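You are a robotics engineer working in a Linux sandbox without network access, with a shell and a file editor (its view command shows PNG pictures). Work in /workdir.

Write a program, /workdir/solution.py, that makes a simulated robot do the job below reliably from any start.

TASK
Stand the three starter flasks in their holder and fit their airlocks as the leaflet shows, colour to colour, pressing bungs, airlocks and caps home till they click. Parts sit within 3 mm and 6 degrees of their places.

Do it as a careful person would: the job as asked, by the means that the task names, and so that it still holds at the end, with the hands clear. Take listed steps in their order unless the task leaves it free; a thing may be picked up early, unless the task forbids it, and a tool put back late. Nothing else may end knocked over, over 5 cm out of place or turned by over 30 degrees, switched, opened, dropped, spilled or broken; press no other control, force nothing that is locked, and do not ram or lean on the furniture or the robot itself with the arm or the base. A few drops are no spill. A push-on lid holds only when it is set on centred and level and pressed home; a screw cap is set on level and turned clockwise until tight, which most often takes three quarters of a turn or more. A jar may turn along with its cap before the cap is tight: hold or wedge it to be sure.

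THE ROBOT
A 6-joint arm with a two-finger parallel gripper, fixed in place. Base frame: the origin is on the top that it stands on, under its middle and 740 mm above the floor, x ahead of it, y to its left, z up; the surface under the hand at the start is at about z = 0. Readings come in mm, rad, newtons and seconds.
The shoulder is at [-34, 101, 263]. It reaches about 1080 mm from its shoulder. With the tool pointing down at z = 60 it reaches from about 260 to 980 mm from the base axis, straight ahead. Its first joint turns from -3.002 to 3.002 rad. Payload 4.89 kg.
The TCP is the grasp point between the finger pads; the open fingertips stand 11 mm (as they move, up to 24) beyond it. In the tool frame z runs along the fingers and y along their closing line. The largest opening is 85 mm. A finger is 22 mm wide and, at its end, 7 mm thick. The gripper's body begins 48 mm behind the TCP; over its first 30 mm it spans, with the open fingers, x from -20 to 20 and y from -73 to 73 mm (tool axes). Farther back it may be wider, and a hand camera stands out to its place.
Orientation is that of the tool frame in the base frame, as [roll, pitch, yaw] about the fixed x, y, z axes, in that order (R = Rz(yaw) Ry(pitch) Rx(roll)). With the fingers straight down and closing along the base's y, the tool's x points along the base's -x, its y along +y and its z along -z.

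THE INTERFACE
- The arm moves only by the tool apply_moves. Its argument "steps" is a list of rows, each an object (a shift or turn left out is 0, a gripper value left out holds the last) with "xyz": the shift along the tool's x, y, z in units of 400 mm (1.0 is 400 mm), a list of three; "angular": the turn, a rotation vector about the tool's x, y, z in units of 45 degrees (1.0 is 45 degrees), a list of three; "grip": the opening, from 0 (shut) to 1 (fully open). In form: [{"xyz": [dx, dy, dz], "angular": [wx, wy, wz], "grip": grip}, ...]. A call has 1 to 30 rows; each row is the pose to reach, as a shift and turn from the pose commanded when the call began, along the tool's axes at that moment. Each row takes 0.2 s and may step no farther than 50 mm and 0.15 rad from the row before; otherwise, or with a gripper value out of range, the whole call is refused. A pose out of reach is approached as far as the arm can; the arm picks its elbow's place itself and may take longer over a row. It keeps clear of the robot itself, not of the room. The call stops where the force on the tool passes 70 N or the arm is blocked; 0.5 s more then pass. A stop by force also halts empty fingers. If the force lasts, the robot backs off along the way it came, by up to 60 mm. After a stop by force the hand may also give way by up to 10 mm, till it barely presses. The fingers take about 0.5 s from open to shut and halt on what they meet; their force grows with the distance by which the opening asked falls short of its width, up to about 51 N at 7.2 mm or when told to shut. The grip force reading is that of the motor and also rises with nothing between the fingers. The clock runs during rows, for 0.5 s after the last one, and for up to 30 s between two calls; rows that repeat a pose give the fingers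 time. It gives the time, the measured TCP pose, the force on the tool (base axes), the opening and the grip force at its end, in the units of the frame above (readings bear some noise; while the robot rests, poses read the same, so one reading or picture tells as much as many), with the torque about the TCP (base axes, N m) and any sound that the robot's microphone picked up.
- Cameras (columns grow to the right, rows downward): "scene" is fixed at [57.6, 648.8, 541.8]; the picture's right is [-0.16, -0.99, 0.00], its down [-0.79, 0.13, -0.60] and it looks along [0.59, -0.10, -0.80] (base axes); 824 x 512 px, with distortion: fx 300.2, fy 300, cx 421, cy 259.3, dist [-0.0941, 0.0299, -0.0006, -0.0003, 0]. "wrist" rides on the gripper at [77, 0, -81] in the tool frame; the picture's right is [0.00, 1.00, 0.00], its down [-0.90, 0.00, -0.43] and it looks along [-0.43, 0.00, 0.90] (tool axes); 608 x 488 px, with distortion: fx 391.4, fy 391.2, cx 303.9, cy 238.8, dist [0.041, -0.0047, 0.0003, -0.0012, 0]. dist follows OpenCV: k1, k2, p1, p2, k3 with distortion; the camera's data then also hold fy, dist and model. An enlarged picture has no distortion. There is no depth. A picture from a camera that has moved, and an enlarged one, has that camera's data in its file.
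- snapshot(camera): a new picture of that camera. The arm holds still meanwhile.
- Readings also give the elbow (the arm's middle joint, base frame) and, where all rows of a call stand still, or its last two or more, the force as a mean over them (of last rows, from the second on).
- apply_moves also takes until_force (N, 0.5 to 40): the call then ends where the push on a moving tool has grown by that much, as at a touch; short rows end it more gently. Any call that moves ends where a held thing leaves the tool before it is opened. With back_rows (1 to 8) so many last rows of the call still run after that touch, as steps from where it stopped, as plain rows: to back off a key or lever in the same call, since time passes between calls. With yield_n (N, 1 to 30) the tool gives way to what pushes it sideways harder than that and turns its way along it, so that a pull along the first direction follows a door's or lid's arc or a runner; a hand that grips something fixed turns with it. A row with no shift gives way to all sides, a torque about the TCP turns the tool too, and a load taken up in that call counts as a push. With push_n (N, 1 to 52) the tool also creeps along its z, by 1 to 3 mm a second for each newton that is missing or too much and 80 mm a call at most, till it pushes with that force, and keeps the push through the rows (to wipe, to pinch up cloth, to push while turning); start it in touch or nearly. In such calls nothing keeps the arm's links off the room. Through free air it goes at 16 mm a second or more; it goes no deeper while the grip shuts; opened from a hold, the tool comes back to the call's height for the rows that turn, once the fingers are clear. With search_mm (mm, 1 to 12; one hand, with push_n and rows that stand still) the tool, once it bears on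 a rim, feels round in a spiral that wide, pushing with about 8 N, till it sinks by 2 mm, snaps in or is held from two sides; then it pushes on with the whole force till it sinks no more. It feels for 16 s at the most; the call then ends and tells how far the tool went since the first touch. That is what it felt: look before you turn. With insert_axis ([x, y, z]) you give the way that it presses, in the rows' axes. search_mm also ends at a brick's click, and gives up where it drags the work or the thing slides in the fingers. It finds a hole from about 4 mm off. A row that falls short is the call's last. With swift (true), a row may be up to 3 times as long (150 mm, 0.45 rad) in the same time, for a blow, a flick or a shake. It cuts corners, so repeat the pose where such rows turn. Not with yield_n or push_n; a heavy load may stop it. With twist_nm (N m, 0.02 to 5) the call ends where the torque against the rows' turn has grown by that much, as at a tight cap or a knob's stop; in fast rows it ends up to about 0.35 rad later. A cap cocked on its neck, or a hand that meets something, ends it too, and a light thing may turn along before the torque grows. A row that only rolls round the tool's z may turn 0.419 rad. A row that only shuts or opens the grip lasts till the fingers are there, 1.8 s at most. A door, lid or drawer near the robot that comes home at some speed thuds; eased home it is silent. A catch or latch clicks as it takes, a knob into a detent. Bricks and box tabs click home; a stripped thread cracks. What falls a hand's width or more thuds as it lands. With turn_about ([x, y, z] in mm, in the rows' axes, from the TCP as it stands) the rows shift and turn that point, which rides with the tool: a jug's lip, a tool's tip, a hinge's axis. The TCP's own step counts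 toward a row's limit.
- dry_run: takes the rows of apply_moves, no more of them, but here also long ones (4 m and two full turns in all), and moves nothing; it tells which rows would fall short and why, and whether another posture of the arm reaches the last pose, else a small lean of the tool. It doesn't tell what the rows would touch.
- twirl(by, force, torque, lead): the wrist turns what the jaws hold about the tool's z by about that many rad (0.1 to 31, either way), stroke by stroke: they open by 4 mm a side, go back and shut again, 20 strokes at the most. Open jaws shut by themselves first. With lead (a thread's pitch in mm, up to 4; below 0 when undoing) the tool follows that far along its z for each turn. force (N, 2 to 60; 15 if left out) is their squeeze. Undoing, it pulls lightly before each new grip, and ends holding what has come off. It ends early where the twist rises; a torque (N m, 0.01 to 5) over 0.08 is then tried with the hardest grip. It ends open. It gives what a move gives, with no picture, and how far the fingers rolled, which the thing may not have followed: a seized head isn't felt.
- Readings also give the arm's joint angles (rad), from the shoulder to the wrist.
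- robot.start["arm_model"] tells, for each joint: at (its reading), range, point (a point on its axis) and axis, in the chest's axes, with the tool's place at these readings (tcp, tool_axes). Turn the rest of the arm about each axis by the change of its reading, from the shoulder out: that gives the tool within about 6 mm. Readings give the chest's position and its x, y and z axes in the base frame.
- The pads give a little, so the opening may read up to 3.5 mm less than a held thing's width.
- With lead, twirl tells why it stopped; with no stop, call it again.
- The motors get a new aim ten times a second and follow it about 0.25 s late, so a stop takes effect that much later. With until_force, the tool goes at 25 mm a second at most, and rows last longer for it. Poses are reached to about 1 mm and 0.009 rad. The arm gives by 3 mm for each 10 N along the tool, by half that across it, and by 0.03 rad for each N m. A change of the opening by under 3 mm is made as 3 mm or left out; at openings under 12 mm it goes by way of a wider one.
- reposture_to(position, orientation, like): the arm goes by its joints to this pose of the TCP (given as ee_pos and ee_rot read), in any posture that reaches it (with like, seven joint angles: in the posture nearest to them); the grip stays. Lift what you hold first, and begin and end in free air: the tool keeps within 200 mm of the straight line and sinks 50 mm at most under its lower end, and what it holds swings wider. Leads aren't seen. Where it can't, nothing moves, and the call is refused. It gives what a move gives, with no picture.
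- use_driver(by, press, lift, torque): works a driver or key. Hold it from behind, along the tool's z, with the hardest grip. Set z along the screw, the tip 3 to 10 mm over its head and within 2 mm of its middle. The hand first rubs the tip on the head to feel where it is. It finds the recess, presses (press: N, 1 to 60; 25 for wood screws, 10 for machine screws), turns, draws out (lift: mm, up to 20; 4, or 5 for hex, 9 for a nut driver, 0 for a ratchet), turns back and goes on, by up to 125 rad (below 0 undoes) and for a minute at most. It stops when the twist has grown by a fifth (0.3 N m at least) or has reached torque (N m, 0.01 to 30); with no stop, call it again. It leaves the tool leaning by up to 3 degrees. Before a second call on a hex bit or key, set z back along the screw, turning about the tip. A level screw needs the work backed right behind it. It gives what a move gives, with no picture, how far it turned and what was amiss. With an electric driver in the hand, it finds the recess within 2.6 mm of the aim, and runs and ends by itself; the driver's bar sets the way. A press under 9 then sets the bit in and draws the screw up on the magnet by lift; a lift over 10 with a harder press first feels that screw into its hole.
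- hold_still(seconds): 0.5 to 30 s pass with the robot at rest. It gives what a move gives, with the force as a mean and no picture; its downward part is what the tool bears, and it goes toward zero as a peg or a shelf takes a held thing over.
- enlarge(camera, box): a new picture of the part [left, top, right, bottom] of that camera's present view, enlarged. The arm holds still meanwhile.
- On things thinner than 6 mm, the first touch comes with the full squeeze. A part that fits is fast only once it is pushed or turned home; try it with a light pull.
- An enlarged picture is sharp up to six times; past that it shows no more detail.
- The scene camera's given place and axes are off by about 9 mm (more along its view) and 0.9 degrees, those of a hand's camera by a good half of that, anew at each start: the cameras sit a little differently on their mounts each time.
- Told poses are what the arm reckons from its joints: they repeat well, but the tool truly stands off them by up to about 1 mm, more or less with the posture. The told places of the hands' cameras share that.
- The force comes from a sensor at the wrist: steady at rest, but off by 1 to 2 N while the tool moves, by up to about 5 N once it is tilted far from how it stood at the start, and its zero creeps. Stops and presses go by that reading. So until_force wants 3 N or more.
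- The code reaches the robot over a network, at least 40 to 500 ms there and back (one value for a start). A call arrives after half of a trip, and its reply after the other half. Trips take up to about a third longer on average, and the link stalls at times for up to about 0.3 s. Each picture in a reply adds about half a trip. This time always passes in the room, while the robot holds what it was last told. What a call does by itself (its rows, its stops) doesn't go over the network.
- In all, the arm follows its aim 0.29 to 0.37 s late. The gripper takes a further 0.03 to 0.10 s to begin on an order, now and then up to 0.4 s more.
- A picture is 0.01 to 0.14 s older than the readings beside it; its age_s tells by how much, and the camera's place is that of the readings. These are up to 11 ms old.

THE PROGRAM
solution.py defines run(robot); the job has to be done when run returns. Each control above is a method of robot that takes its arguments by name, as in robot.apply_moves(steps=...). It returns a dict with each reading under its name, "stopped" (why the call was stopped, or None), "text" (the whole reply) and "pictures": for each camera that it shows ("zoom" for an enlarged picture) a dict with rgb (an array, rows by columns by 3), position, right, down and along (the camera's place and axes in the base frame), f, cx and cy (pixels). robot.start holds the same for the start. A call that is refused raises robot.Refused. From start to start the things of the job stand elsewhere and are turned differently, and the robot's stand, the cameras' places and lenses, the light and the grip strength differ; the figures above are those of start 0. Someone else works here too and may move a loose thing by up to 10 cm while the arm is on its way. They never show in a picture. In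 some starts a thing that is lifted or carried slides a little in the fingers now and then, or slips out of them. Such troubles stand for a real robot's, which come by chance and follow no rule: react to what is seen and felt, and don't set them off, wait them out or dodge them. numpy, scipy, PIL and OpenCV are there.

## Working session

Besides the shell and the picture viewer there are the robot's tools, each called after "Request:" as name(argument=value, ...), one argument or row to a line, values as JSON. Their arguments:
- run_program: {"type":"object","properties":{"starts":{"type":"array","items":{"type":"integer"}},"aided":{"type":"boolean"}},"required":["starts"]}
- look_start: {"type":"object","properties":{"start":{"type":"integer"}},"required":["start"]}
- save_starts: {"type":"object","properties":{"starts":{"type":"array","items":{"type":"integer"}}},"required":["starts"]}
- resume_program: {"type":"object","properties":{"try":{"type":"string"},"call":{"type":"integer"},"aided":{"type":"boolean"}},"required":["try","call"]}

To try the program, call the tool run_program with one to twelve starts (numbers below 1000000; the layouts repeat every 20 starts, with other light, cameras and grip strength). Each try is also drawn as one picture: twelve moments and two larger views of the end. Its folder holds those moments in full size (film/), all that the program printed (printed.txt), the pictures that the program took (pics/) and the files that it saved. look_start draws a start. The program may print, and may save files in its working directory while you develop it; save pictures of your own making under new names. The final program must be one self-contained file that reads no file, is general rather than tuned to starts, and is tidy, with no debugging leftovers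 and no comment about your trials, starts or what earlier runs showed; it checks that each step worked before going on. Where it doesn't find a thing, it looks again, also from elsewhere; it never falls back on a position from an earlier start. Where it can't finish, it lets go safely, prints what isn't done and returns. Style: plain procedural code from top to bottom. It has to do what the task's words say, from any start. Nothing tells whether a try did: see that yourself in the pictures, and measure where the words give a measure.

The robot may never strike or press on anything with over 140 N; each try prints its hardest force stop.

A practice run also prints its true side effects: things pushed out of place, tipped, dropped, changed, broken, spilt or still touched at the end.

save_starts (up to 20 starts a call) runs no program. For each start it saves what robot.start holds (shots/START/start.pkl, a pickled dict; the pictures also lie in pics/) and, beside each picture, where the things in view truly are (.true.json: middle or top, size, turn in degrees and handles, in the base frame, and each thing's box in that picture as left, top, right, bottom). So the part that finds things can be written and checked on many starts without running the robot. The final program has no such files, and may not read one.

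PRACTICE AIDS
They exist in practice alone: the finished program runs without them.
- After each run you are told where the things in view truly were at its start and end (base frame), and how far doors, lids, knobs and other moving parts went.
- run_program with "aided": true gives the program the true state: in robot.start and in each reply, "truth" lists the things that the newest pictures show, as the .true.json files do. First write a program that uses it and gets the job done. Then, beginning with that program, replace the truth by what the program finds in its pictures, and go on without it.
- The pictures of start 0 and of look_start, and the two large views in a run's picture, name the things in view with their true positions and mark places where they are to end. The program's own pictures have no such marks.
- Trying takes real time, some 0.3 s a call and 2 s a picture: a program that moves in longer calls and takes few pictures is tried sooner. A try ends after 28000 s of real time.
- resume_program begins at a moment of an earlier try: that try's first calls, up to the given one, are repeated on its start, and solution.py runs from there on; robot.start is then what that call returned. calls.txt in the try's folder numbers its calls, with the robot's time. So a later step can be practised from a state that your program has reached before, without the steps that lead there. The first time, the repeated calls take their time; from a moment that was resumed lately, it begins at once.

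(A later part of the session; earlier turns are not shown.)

View /workdir/tmp/a.png

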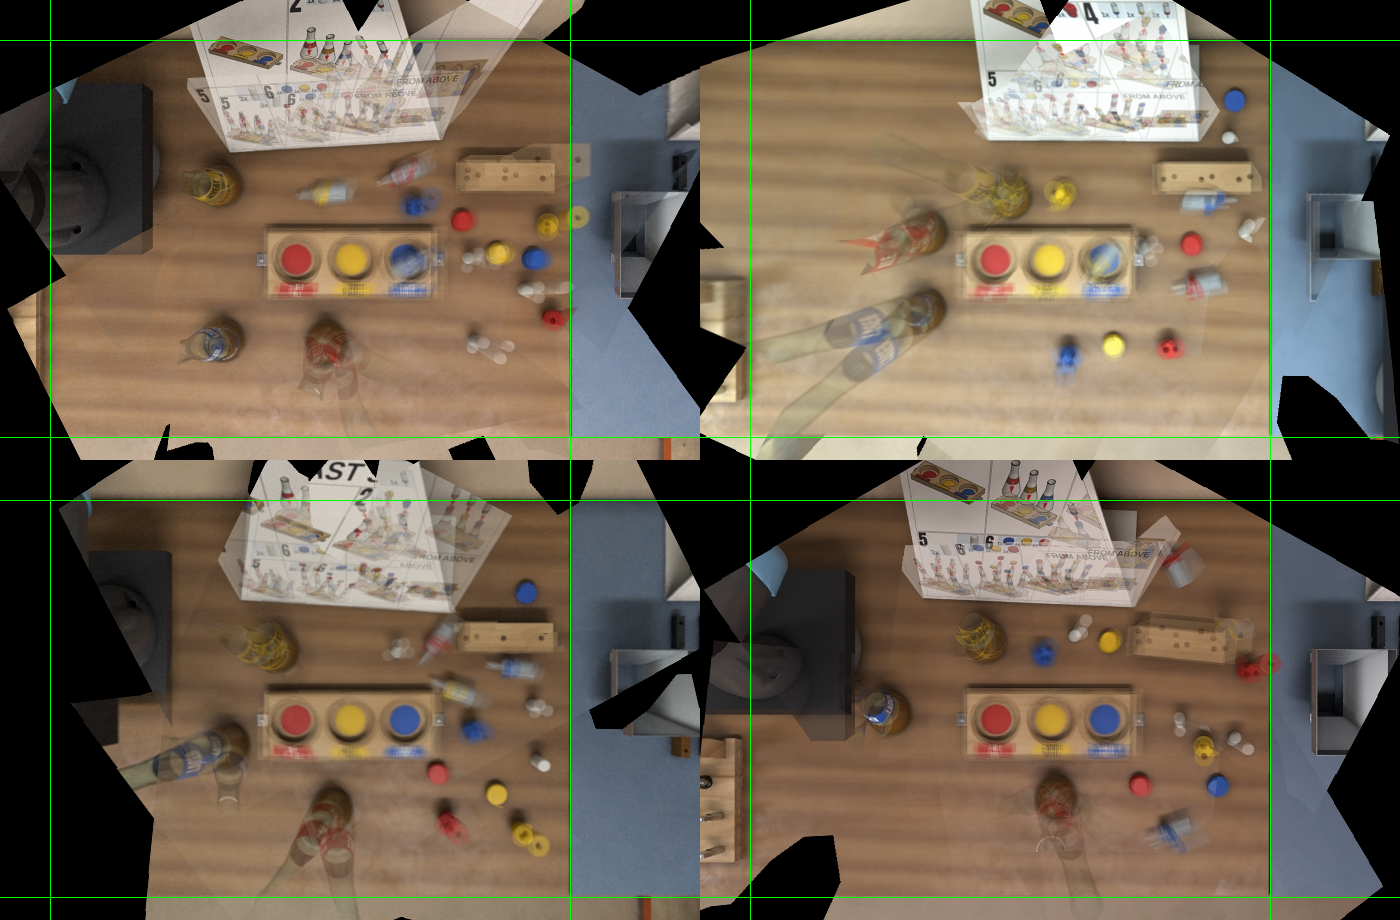

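```bash
cd /workdir && ls -la . dev tmp | head -100 && cat dev/p1_geometry.py
```

```text
.:
total 68
drwxr-xr-x  8 agent agent  4096 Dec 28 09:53 .
drwxr-xr-x 22 root  root   4096 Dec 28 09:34 ..
drwxr-xr-x  2 agent agent  4096 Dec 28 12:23 dev
drwxr-xr-x  2 agent agent  4096 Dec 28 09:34 pics
drwxr-xr-x 34 agent agent  4096 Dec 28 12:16 runs
drwxr-xr-x 62 agent agent  4096 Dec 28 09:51 shots
-rw-r--r--  1 agent agent 36342 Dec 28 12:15 solution.py
drwxr-xr-x  3 agent agent  4096 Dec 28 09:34 start0
drwxr-xr-x  2 agent agent  4096 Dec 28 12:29 tmp

dev:
total 80
drwxr-xr-x 2 agent agent  4096 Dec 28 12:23 .
drwxr-xr-x 8 agent agent  4096 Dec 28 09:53 ..
-rw-r--r-- 1 agent agent  4155 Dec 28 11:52 base0.py
-rw-r--r-- 1 agent agent   945 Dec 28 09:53 e1.py
-rw-r--r-- 1 agent agent  3081 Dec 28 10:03 e2.py
-rw-r--r-- 1 agent agent  1010 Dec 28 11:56 e3.py
-rw-r--r-- 1 agent agent 11512 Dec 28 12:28 p1_geometry.py
-rw-r--r-- 1 agent agent  8101 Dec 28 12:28 p2_motion.py
-rw-r--r-- 1 agent agent 26436 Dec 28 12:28 p3_vision.py
-rw-r--r-- 1 agent agent  1865 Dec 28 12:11 survey0.py

tmp:
total 15792
drwxr-xr-x 2 agent agent    4096 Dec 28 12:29 .
drwxr-xr-x 8 agent agent    4096 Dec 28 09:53 ..
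-rw-r--r-- 1 agent agent 1534981 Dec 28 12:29 a.png
-rw-r--r-- 1 agent agent 2256209 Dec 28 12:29 b.png
-rw-r--r-- 1 agent agent    3196 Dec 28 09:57 ba.py
-rw-r--r-- 1 agent agent     176 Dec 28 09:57 cal8.npy
-rw-r--r-- 1 agent agent    1448 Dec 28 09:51 cam.py
-rw-r--r-- 1 agent agent     321 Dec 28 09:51 cmp.py
-rw-r--r-- 1 agent agent    1240 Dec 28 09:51 col.py
-rw-r--r-- 1 agent agent     352 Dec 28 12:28 ed.py
-rw-r--r-- 1 agent agent    1513 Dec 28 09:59 holders.pkl
-rw-r--r-- 1 agent agent    3087 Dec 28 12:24 lib.py
-rw-r--r-- 1 agent agent 2429828 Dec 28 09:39 m0.png
-rw-r--r-- 1 agent agent 2539492 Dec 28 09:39 m1.png
-rw-r--r-- 1 agent agent 2369394 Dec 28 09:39 m2.png
-rw-r--r-- 1 agent agent 2498119 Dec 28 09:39 m3.png
-rw-r--r-- 1 agent agent 2433292 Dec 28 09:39 m4.png
-rw-r--r-- 1 agent agent     603 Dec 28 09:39 mont.py
-rw-r--r-- 1 agent agent    1062 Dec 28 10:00 plate.py
-rw-r--r-- 1 agent agent    2332 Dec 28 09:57 prof.py
-rw-r--r-- 1 agent agent     925 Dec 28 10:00 rect.py
-rw-r--r-- 1 agent agent    1763 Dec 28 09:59 room.py
-rw-r--r-- 1 agent agent     808 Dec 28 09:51 seg.py
-rw-r--r-- 1 agent agent     771 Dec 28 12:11 t1.py
-rw-r--r-- 1 agent agent    1914 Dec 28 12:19 t2.py
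-rw-r--r-- 1 agent agent    1555 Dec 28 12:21 t3.py
-rw-r--r-- 1 agent agent    1700 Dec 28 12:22 t4.py
-rw-r--r-- 1 agent agent    1302 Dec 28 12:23 t5.py
-rw-r--r-- 1 agent agent     516 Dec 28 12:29 t6.py
-rw-r--r-- 1 agent agent     484 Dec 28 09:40 tr.py
-rw-r--r-- 1 agent agent     425 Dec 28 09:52 w.py
"""Stand three flasks in their holder, then fit bungs, airlocks, bells and caps, colour to colour.

Lengths are in mm, angles in rad, forces in N. A thing is a dict with its kind, its colour and its
pose: "o" is the middle of its lower end and "R" its axes, of which z runs up through it.
"""
import types

import cv2
import numpy as np
from scipy.sparse.csgraph import dijkstra
from scipy.spatial.transform import Rotation

S = types.SimpleNamespace()  # what is known of the robot and the bench
UP = np.array([0.0, 0.0, 1.0])
COLOURS = ("red", "yellow", "blue")


class Trouble(Exception):
    """A step did not work."""


# ---------------------------------------------------------------- shapes of the things

# Each part is a stack of cones: (lower height, its radius, upper height, its radius, how it looks).
CONES = {
    "flask": [(0, 35, 10, 42.5, "glass"), (10, 42.5, 59, 30.5, "glass"), (59, 30.5, 79, 25, "colour"),
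              (79, 25, 103, 17, "glass"), (103, 17, 140, 19, "glass")],
    "bung": [(0, 12, 10, 14.5, "colour"), (10, 14.5, 21, 15, "colour"), (21, 19.3, 31, 19.3, "colour"),
             (31, 19.3, 32, 18.3, "colour")],
    "airlock": [(0, 3.5, 8, 4.75, "grey"), (8, 4.75, 28.5, 4.75, "grey"), (28.5, 4.75, 34.5, 17, "grey"),
                (35.5, 17.2, 48.5, 17.2, "colour"), (48.5, 17, 94, 17, "grey")],
    "bell": [(0, 10.75, 40, 10.75, "grey"), (40, 10.75, 42, 8.75, "grey")],
    "cap": [(0, 20.5, 10.5, 20.5, "colour"), (10.5, 20.5, 12, 19, "colour")],
}
# The outline that the hand keeps clear of: (heights, radii).
OUTLINE = {
    "flask": ((0, 8, 14, 103, 140), (36, 42.5, 42.5, 19, 19)),
    "bung": ((0, 18, 32), (14, 19.3, 19.3)),
    "airlock": ((0, 25, 33, 94), (4.5, 5, 17, 17)),
    "bell": ((0, 42), (10.75, 10.75)),
    "cap": ((0, 12), (20.5, 20.5)),
}
PITCH, POCKET_FLOOR, HOLDER_TOP = 108.0, 6.0, 22.0
STAND_SIZE = np.array([184.0, 56.0, 36.0])
LEAFLET_WIDTH, LEAFLET_LENGTH, LEAFLET_LEAN = 420.0, 297.0, 0.47
# The holder's x runs from red to blue and its y toward the wall. The arm stays short of the wall
# and above the gear that stands at both ends of the bench: boxes as (low corner, high corner).
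WALL = 440.0
BENCH_GEAR = [((420, -20, 0), (640, 440, 110)), ((640, -20, 0), (1300, 440, 275)),
              ((-1100, -360, 0), (-600, 0, 250))]
UNSEEN = [((-420, -350, 0), (520, 440, 150)), ((-340, 240, 0), (300, 440, 275))]  # until it has been looked at
WORK_AREA = ((-470.0, -350.0), (520.0, 420.0))


def unit(v):
    return v / np.linalg.norm(v, axis=-1, keepdims=True)


def turn(rotation_vector):
    return Rotation.from_rotvec(rotation_vector).as_matrix()


def turn_vector(R):
    return Rotation.from_matrix(R).as_rotvec()


def angle_between(a, b):
    return np.arccos(np.clip(np.sum(unit(a) * unit(b), -1), -1, 1))


def align(a, b):
    """The smallest turn that takes direction a to direction b."""
    normal = np.cross(a, b)
    if np.linalg.norm(normal) < 1e-9:
        normal = np.cross(a, [0.6, 0.48, 0.64])
    return turn(unit(normal) * angle_between(a, b))


def level(yaw):
    return np.array([np.cos(yaw), np.sin(yaw), 0.0])


def new_thing(kind, colour, o, R):
    return {"kind": kind, "colour": colour, "o": np.array(o, float), "R": R, "state": "loose"}


def known_things():
    return [S.holder] + S.fixtures + [part for part in S.parts if part["state"] != "lost"]


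def name_of(thing):
    return "bell" if thing["kind"] == "bell" else f"{thing['colour']} {thing['kind']}"


def axis_of(thing):
    return thing["R"][:, 2]


def length_of(thing):
    return OUTLINE[thing["kind"]][0][-1]


def on_axis(thing, height):
    return thing["o"] + height * axis_of(thing)


def middle_of(thing):
    return on_axis(thing, length_of(thing) / 2)


def to_world(thing, points):
    return thing["o"] + np.asarray(points, float) @ thing["R"].T


def to_local(thing, points):
    return (points - thing["o"]) @ thing["R"]


def circle(radius, height, count):
    a = np.arange(count) * 2 * np.pi / count
    return np.stack([radius * np.cos(a), radius * np.sin(a), np.full(count, float(height))], 1)


def pocket_x(colour):
    return (COLOURS.index(colour) - 1) * PITCH


def box_distance(points, low, high):
    d = np.maximum(np.asarray(low) - points, points - np.asarray(high))
    return np.linalg.norm(np.maximum(d, 0), axis=-1) + np.minimum(d.max(-1), 0)


def distance_to(thing, points):
    """About how far the points lie outside a thing."""
    p = to_local(thing, points)
    if thing["kind"] == "holder":
        block = box_distance(p, (-163, -69, -20), (163, 55, HOLDER_TOP))
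        brackets = box_distance(p, (-185, -20, -20), (185, 20, 12))
        across = np.hypot(p[..., 0] - PITCH * np.clip(np.round(p[..., 0] / PITCH), -1, 1), p[..., 1])
        return np.maximum(np.minimum(block, brackets), np.minimum(41 - across, p[..., 2] - POCKET_FLOOR))
    if thing["kind"] == "stand":
        return box_distance(p, STAND_SIZE * (-0.5, -0.5, -1), STAND_SIZE * (0.5, 0.5, 1))
    if thing["kind"] == "leaflet":
        block = box_distance(p, (-LEAFLET_WIDTH / 2 - 4, -6, -20), (LEAFLET_WIDTH / 2 + 4, 200, 270))
        return np.maximum(block, p[..., 2] * np.sin(LEAFLET_LEAN) - p[..., 1] * np.cos(LEAFLET_LEAN) - 6)
    heights, radii = OUTLINE[thing["kind"]]
    out = np.hypot(p[..., 0], p[..., 1]) - np.interp(p[..., 2], heights, radii)
    beyond = np.maximum(-p[..., 2], p[..., 2] - heights[-1])
    return np.hypot(np.maximum(out, 0), np.maximum(beyond, 0)) + np.minimum(np.maximum(out, beyond), 0)


def skin(thing):
    """Points on a part's surface, in its own axes."""
    heights, radii = OUTLINE[thing["kind"]]
    levels = np.union1d(heights, np.arange(0, heights[-1], 24))
    return np.vstack([circle(np.interp(h, heights, radii), h, 12) for h in levels])


# ---------------------------------------------------------------- the arm

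SHOULDER = np.array([60.0, 0.0, 263.0])
UPPER_ARM, FOREARM, SIDE_OFFSET, WRIST_OFFSET, TOOL_LENGTH = 425.0, 392.0, 134.0, 100.0, 242.0
JOINT_LOW = np.array([-2.9, -1.6, 0.16, -1.1, 0.35, -2.98])
JOINT_HIGH = np.array([2.9, 1.9, 2.8, 4.7, 2.79, 2.98])
# Balls that cover the links: (along the upper arm, along the forearm, sideways, along the wrist, radius).
ARM_BALLS = np.array(
    [(x, 0, 138, 0, 56) for x in range(85, 426, 68)]
    + [(425, 0, n, 0, 58) for n in (50, 95)]
    + [(425, x, 7, 0, 46) for x in range(0, 393, 49)]
    + [(425, 392, n, 0, 44) for n in (50, 95)]
    + [(425, 392, 134, u, 44) for u in (20, 60, 100)], float)


def arm_axes(q):
    """For rows of joint angles: the directions of the links, the TCP and the tool's axes."""
    base, shoulder, elbow, pitch, swing, roll = (q[:, i:i + 1] for i in range(6))
    ahead = np.hstack([np.cos(base), np.sin(base), 0 * base])
    side = np.cross(UP, ahead)
    upper = np.sin(shoulder) * ahead + np.cos(shoulder) * UP
    fore = np.sin(shoulder + elbow) * ahead + np.cos(shoulder + elbow) * UP
    wrist = np.cos(shoulder + elbow - pitch) * ahead - np.sin(shoulder + elbow - pitch) * UP
    z = np.cos(swing) * side + np.sin(swing) * np.cross(side, wrist)
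    x = -wrist * np.cos(roll) - np.cross(z, wrist) * np.sin(roll)
    p = SHOULDER + UPPER_ARM * upper + FOREARM * fore + SIDE_OFFSET * side + WRIST_OFFSET * wrist + TOOL_LENGTH * z
    return np.stack([upper, fore, side, wrist], 1), p, np.stack([x, np.cross(z, x), z], -1)


def joints_for(p, R):
    """Joint angles for rows of tool poses, with the elbow up; NaN where a pose is out of reach."""
    x, z = R[..., 0], R[..., 2]
    w = p - TOOL_LENGTH * z - SHOULDER
    with np.errstate(invalid="ignore"):
        base = np.arctan2(w[..., 1], w[..., 0]) - np.arcsin(SIDE_OFFSET / np.hypot(w[..., 0], w[..., 1]))
        ahead = np.stack([np.cos(base), np.sin(base), 0 * base], -1)
        dip = np.arctan2(-np.sum(z * ahead, -1), -z[..., 2])
        wrist = np.cos(dip)[..., None] * ahead - np.sin(dip)[..., None] * UP
        out, up = np.sum((w - WRIST_OFFSET * wrist) * ahead, -1), (w - WRIST_OFFSET * wrist)[..., 2]
        elbow = np.arccos((out ** 2 + up ** 2 - UPPER_ARM ** 2 - FOREARM ** 2) / (2 * UPPER_ARM * FOREARM))
        shoulder = np.arctan2(out, up) - np.arctan2(FOREARM * np.sin(elbow), UPPER_ARM + FOREARM * np.cos(elbow))
        swing = np.arccos(np.sum(z * np.cross(UP, ahead), -1))
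    roll = np.arctan2(np.sum(np.cross(x, wrist) * z, -1), -np.sum(wrist * x, -1))
    q = np.stack([base, shoulder, elbow, shoulder + elbow - dip, swing, roll], -1)
    centre = (JOINT_LOW + JOINT_HIGH) / 2
    return (q - centre + np.pi) % (2 * np.pi) - np.pi + centre


def in_range(q):
    return np.all((q >= JOINT_LOW) & (q <= JOINT_HIGH), -1)


def fingertip(opening):
    """How far the fingertips stand beyond the TCP."""
    return np.interp(opening, (0, 20, 30, 41, 60, 85), (23.7, 24, 23.3, 22.2, 18.6, 11))


def hand_balls(opening):
    """Balls that cover the hand, as (x, y, z, radius) in the tool's axes; the 24 of the fingers come first."""
    y, z = opening / 2, fingertip(opening)
    fingers = [(x * (11 - r), side * (y + r), z - back, r) for side in (-1, 1) for x in (-1, 0, 1)
               for back, r in ((3, 3.2), (9, 5.6), (19, 6.8), (31, 7))]
    links = [(x, side * (y + out), z - back, r) for side in (-1, 1) for x in (-7, 7)
             for out, back, r in ((11, 42, 11), (19, 54, 13))]
    knuckles = [(x, side * 44, depth, 19) for side in (-1, 1) for x in (-4, 4) for depth in (-62, -92)]
    body = [(0, 0, -72, 26), (0, 0, -105, 41), (0, 0, -140, 43), (0, 0, -175, 44), (0, 0, -215, 44),
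            (82, 0, -92, 28), (50, 0, -110, 24), (-36, 0, -88, 22), (-36, 0, -104, 22)]
    return np.array(fingers + links + knuckles + body, float)


def clearance(q, opening, held=None, touching=()):
    """For rows of joint angles: how far the fingers and their load stay from all that they aren't meant to be
    touching, and how far the rest of the arm stays from everything."""
    links, p, R = arm_axes(q)
    hand = hand_balls(opening)
    fine = 24
    if held is not None:
        points = to_world(held, skin(held))
        hand = np.vstack([np.c_[points, np.zeros(len(points))], hand])
        fine += len(points)
    hand_points = p[:, None] + hand[:, :3] @ R.transpose(0, 2, 1)
    arm_points = SHOULDER + ARM_BALLS[:, :4] @ links
    points = np.concatenate([hand_points, arm_points], 1)
    radii = np.r_[hand[:, 3], ARM_BALLS[:, 4]]

    bench = to_local(S.holder, points)
    d = np.minimum(points[..., 2] + 2 * (np.arange(len(radii)) < fine), WALL - bench[..., 1])
    for low, high in S.keep_out:
        d = np.minimum(d, box_distance(bench, low, high))
    d = np.minimum(d, box_distance(points, (-135, -215, -20), (155, 147, 102)))  # the robot's foot and mast
    d = np.minimum(d, np.hypot(points[..., 0] + 90, points[..., 1] + 170) - 35)
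    for thing in known_things():
        if thing is not S.held:
            near = points[..., 2] - radii < (330 if thing["kind"] == "leaflet" else thing["o"][2] + 200)
            near[:, :fine] &= not any(thing is other for other in touching)
            d[near] = np.minimum(d[near], distance_to(thing, points[near]))
    d -= radii

    own = np.r_[:fine:5, fine:len(hand)]
    gaps = np.linalg.norm(hand_points[:, own, None] - arm_points[:, None, :16], axis=-1)
    gaps = (gaps - hand[own, 3, None] - ARM_BALLS[:16, 4]).min((1, 2))
    pedestal = (np.hypot(hand_points[..., 0] - SHOULDER[0], hand_points[..., 1]) - 75 - hand[:, 3]).min(1)
    return d[:, :fine].min(1), np.minimum.reduce([d[:, fine:].min(1), gaps - 6, pedestal])
```

```bash
cd /workdir && cat dev/p2_motion.py
```

```text
# ---------------------------------------------------------------- moving

ROW_MM, ROW_RAD = 47.0, 0.14
JOINT_LEVER = np.array([800.0, 700.0, 520.0, 330.0, 330.0, 260.0])
TRAVEL_MARGIN = 18.0


def set_pose(p, R):
    S.p, S.R = p, R
    if S.held is not None:
        S.held["o"], S.held["R"] = p + R @ S.grasp["o"], R @ S.grasp["R"]


def note(reply):
    """Keep a reply's readings."""
    S.reply = reply
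    set_pose(np.array(reply["ee_pos"], float), Rotation.from_euler("xyz", reply["ee_rot"]).as_matrix())
    S.force = np.array(reply["wrist_force"], float)
    S.width = reply["grip_width"]
    S.clicked = S.clicked or any(sound in str(reply.get("heard")) for sound in ("snap", "click"))


def send(poses, **options):
    """Take the tool through the poses; False if it was stopped or fell short."""
    for first in range(0, len(poses), 30):
        batch = poses[first:first + 30]
        rows = [{"xyz": (S.aim_R.T @ (p - S.aim_p) / 400).tolist(),
                 "angular": (turn_vector(S.aim_R.T @ R) / (np.pi / 4)).tolist(),
                 "grip": S.opening / 85} for p, R in batch]
        note(S.robot.apply_moves(steps=rows, **options))
        S.aim_p, S.aim_R = batch[-1]
        if S.reply["stopped"] or "out of reach" in S.reply["text"]:
            S.aim_p, S.aim_R = S.p, S.R
            return False
    return True


def straight(p0, R0, p1, R1, step):
    """Poses along a straight line, without its first."""
    twist = turn_vector(R1 @ R0.T)
    count = int(max(1, np.ceil(np.linalg.norm(p1 - p0) / step), np.ceil(np.linalg.norm(twist) / ROW_RAD)))
    return [(p0 + s * (p1 - p0), turn(s * twist) @ R0) for s in np.arange(1, count + 1) / count]


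def slide(p, R=None, step=25.0, **options):
    """Take the tool's aim straight to a pose."""
    return send(straight(S.aim_p, S.aim_R, p, S.aim_R if R is None else R, step), **options)


def steer(p, R, **options):
    """Take the tool itself straight to a pose, allowing for how far it now stands off its aim."""
    return slide(p + S.aim_p - S.p, R @ S.R.T @ S.aim_R, **options)


def set_opening(opening):
    S.opening = float(np.clip(opening, 0, 85))
    send([(S.aim_p, S.aim_R)])


def travel_slack(q):
    """For rows of joint angles, by how much three needs of free travel are exceeded: to keep clear of things, to
    pass over the loose ones wherever they may have been moved, and to keep a held flask upright."""
    fingers, rest = clearance(q, max(S.width, S.opening), S.grasp)
    _, p, R = arm_axes(q)
    points = hand_balls(S.width)[:, :3] if S.held is None else to_world(S.grasp, skin(S.grasp))
    flasks_about = S.held is None and any(part["kind"] == "flask" and part["state"] != "fitted" for part in S.parts)
    height = p[:, 2] + (R[:, 2] @ points.T).min(1) - (145 if flasks_about else 50)
    upright = 0 * height
    if S.held is not None and S.held["kind"] == "flask":
        upright = 200 * (0.2 - angle_between(R @ axis_of(S.grasp), UP))
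    return np.stack([np.minimum(fingers, rest + 4) - TRAVEL_MARGIN, height, upright], 1)


def way_stations(ends, spread, count):
    """Postures to travel by: above and inside both ends, or else scattered between them."""
    if count:
        share = S.random.uniform(-0.1, 1.1, (count, 1))
        q = ends[0] + share * (ends[1] - ends[0]) + spread * S.random.normal(size=(count, 6))
        _, p, R = arm_axes(np.clip(q, JOINT_LOW, JOINT_HIGH))
        p[:, 2] = S.random.uniform(min(arm_axes(ends)[1][:, 2]), 480, count)
        if S.held is not None and S.held["kind"] == "flask":
            R = np.array([align(r @ axis_of(S.grasp), UP) @ r for r in R])
    else:
        _, p, R = arm_axes(ends)
        moves = [(up, inward) for up in (0, 35, 80, 140, 220) for inward in (0, 110, 240) if up or inward]
        p = np.vstack([p + up * UP - inward * unit((p - SHOULDER) * (1, 1, 0)) for up, inward in moves])
        R = np.vstack([R] * len(moves))
    q = joints_for(p, R)
    q = q[in_range(q)]
    return q[travel_slack(q).min(1) >= 0] if len(q) else q


def find_route(start, goal):
    """Postures that lead clear of everything from start to goal, or None."""
    nodes = ends = np.array([start, goal])
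    at_ends = travel_slack(ends) - (1, 3, 3)
    checked = {}

    def is_free(a, b):
        q = np.linspace(nodes[a], nodes[b], int(np.linalg.norm((nodes[a] - nodes[b]) * JOINT_LEVER) / 20) + 3)
        from_ends = np.linalg.norm((q[:, None] - ends) * JOINT_LEVER, axis=-1)
        needed = (at_ends + from_ends[..., None] * (0.08, 0.3, 0.1)).min(1)
        return np.all(travel_slack(q) >= np.minimum(needed, 0))

    for spread, count in ((0, 0), (0.25, 60), (0.5, 120), (0.9, 200)):
        nodes = np.vstack([nodes, way_stations(ends, spread, count)])
        cost = np.linalg.norm((nodes[:, None] - nodes) * JOINT_LEVER, axis=-1) + 60
        for (a, b), free in checked.items():
            if not free:
                cost[a, b] = cost[b, a] = 0
        for _ in range(150):
            before = dijkstra(cost, indices=0, return_predecessors=True)[1]
            if before[1] < 0:
                break
            path = [1]
            while path[0] != 0:
                path.insert(0, before[path[0]])
            for a, b in zip(path, path[1:]):
                if (a, b) not in checked:
                    checked[a, b] = is_free(a, b)
                if not checked[a, b]:
                    cost[a, b] = cost[b, a] = 0
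                    break
            else:
                return nodes[path]
    return None


def travel(p, R):
    """Take the tool to a pose in free air, round whatever is in the way."""
    route = find_route(joints_for(S.aim_p, S.aim_R), joints_for(p, R))
    if route is None:
        raise Trouble("no free way for the arm")
    poses = []
    for a, b in zip(route, route[1:]):
        _, points, axes = arm_axes(np.linspace(a, b, 41))
        shifts = np.linalg.norm(np.diff(points, axis=0), axis=1) / ROW_MM
        turns = np.linalg.norm(turn_vector(axes[1:] @ axes[:-1].transpose(0, 2, 1)), axis=1) / ROW_RAD
        effort = np.r_[0, np.cumsum(np.maximum(shifts, turns) + 1e-6)]
        shares = np.interp(np.linspace(0, effort[-1], int(effort[-1] * 1.02) + 2)[1:], effort, np.linspace(0, 1, 41))
        _, points, axes = arm_axes(a + shares[:, None] * (b - a))
        poses += list(zip(points, axes)) + [(points[-1], axes[-1])]
    if not send(poses[:-1]):
        raise Trouble(f"the arm was stopped on its way ({S.reply['stopped'] or 'out of reach'})")
    if np.linalg.norm(S.p - S.aim_p) > 5 or np.linalg.norm(turn_vector(S.R @ S.aim_R.T)) > 0.03:
        S.aim_p, S.aim_R = S.p, S.R


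def viewpoint(target, distance, away_from=()):
    """A tool pose that shows the target to the hand's camera, from steeply above and not from the given directions."""
    tilts, bearings, rolls = np.meshgrid(np.radians([4, 14, 24, 34, 44, 54]), np.arange(12) * np.pi / 6,
                                         np.arange(12) * np.pi / 6)
    tilts, bearings, rolls = tilts.ravel(), bearings.ravel(), rolls.ravel()
    outward = np.stack([np.sin(tilts) * np.cos(bearings), np.sin(tilts) * np.sin(bearings), np.cos(tilts)], 1)
    right = unit(np.cross(outward, np.stack([np.cos(rolls), np.sin(rolls), 0 * rolls], 1)))
    R = np.stack([right, np.cross(-outward, right), -outward], -1) @ turn([-0.1, 0, 0]) @ S.camera_axes
    p = target + distance * outward - R @ S.camera_place
    q = joints_for(p, R)
    cost = np.linalg.norm((q - joints_for(S.aim_p, S.aim_R)) * JOINT_LEVER, axis=1) + 900 * tilts
    for direction in away_from:
        cost += 3000 * np.maximum(0.55 - angle_between(outward, direction), 0)
    order = [i for i in np.argsort(cost) if in_range(q[i])]
    for i in order[:300]:
        sight = target + np.arange(70, distance, 15)[:, None] * outward[i]
        blocked = any(distance_to(thing, sight).min() < 12 < distance_to(thing, target)
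                      for thing in known_things() if thing is not S.held)
        if not blocked and np.all(travel_slack(q[i:i + 1]) >= (8, 0, 0)):
            return p[i], R[i]
    raise Trouble("no place to look from")
```

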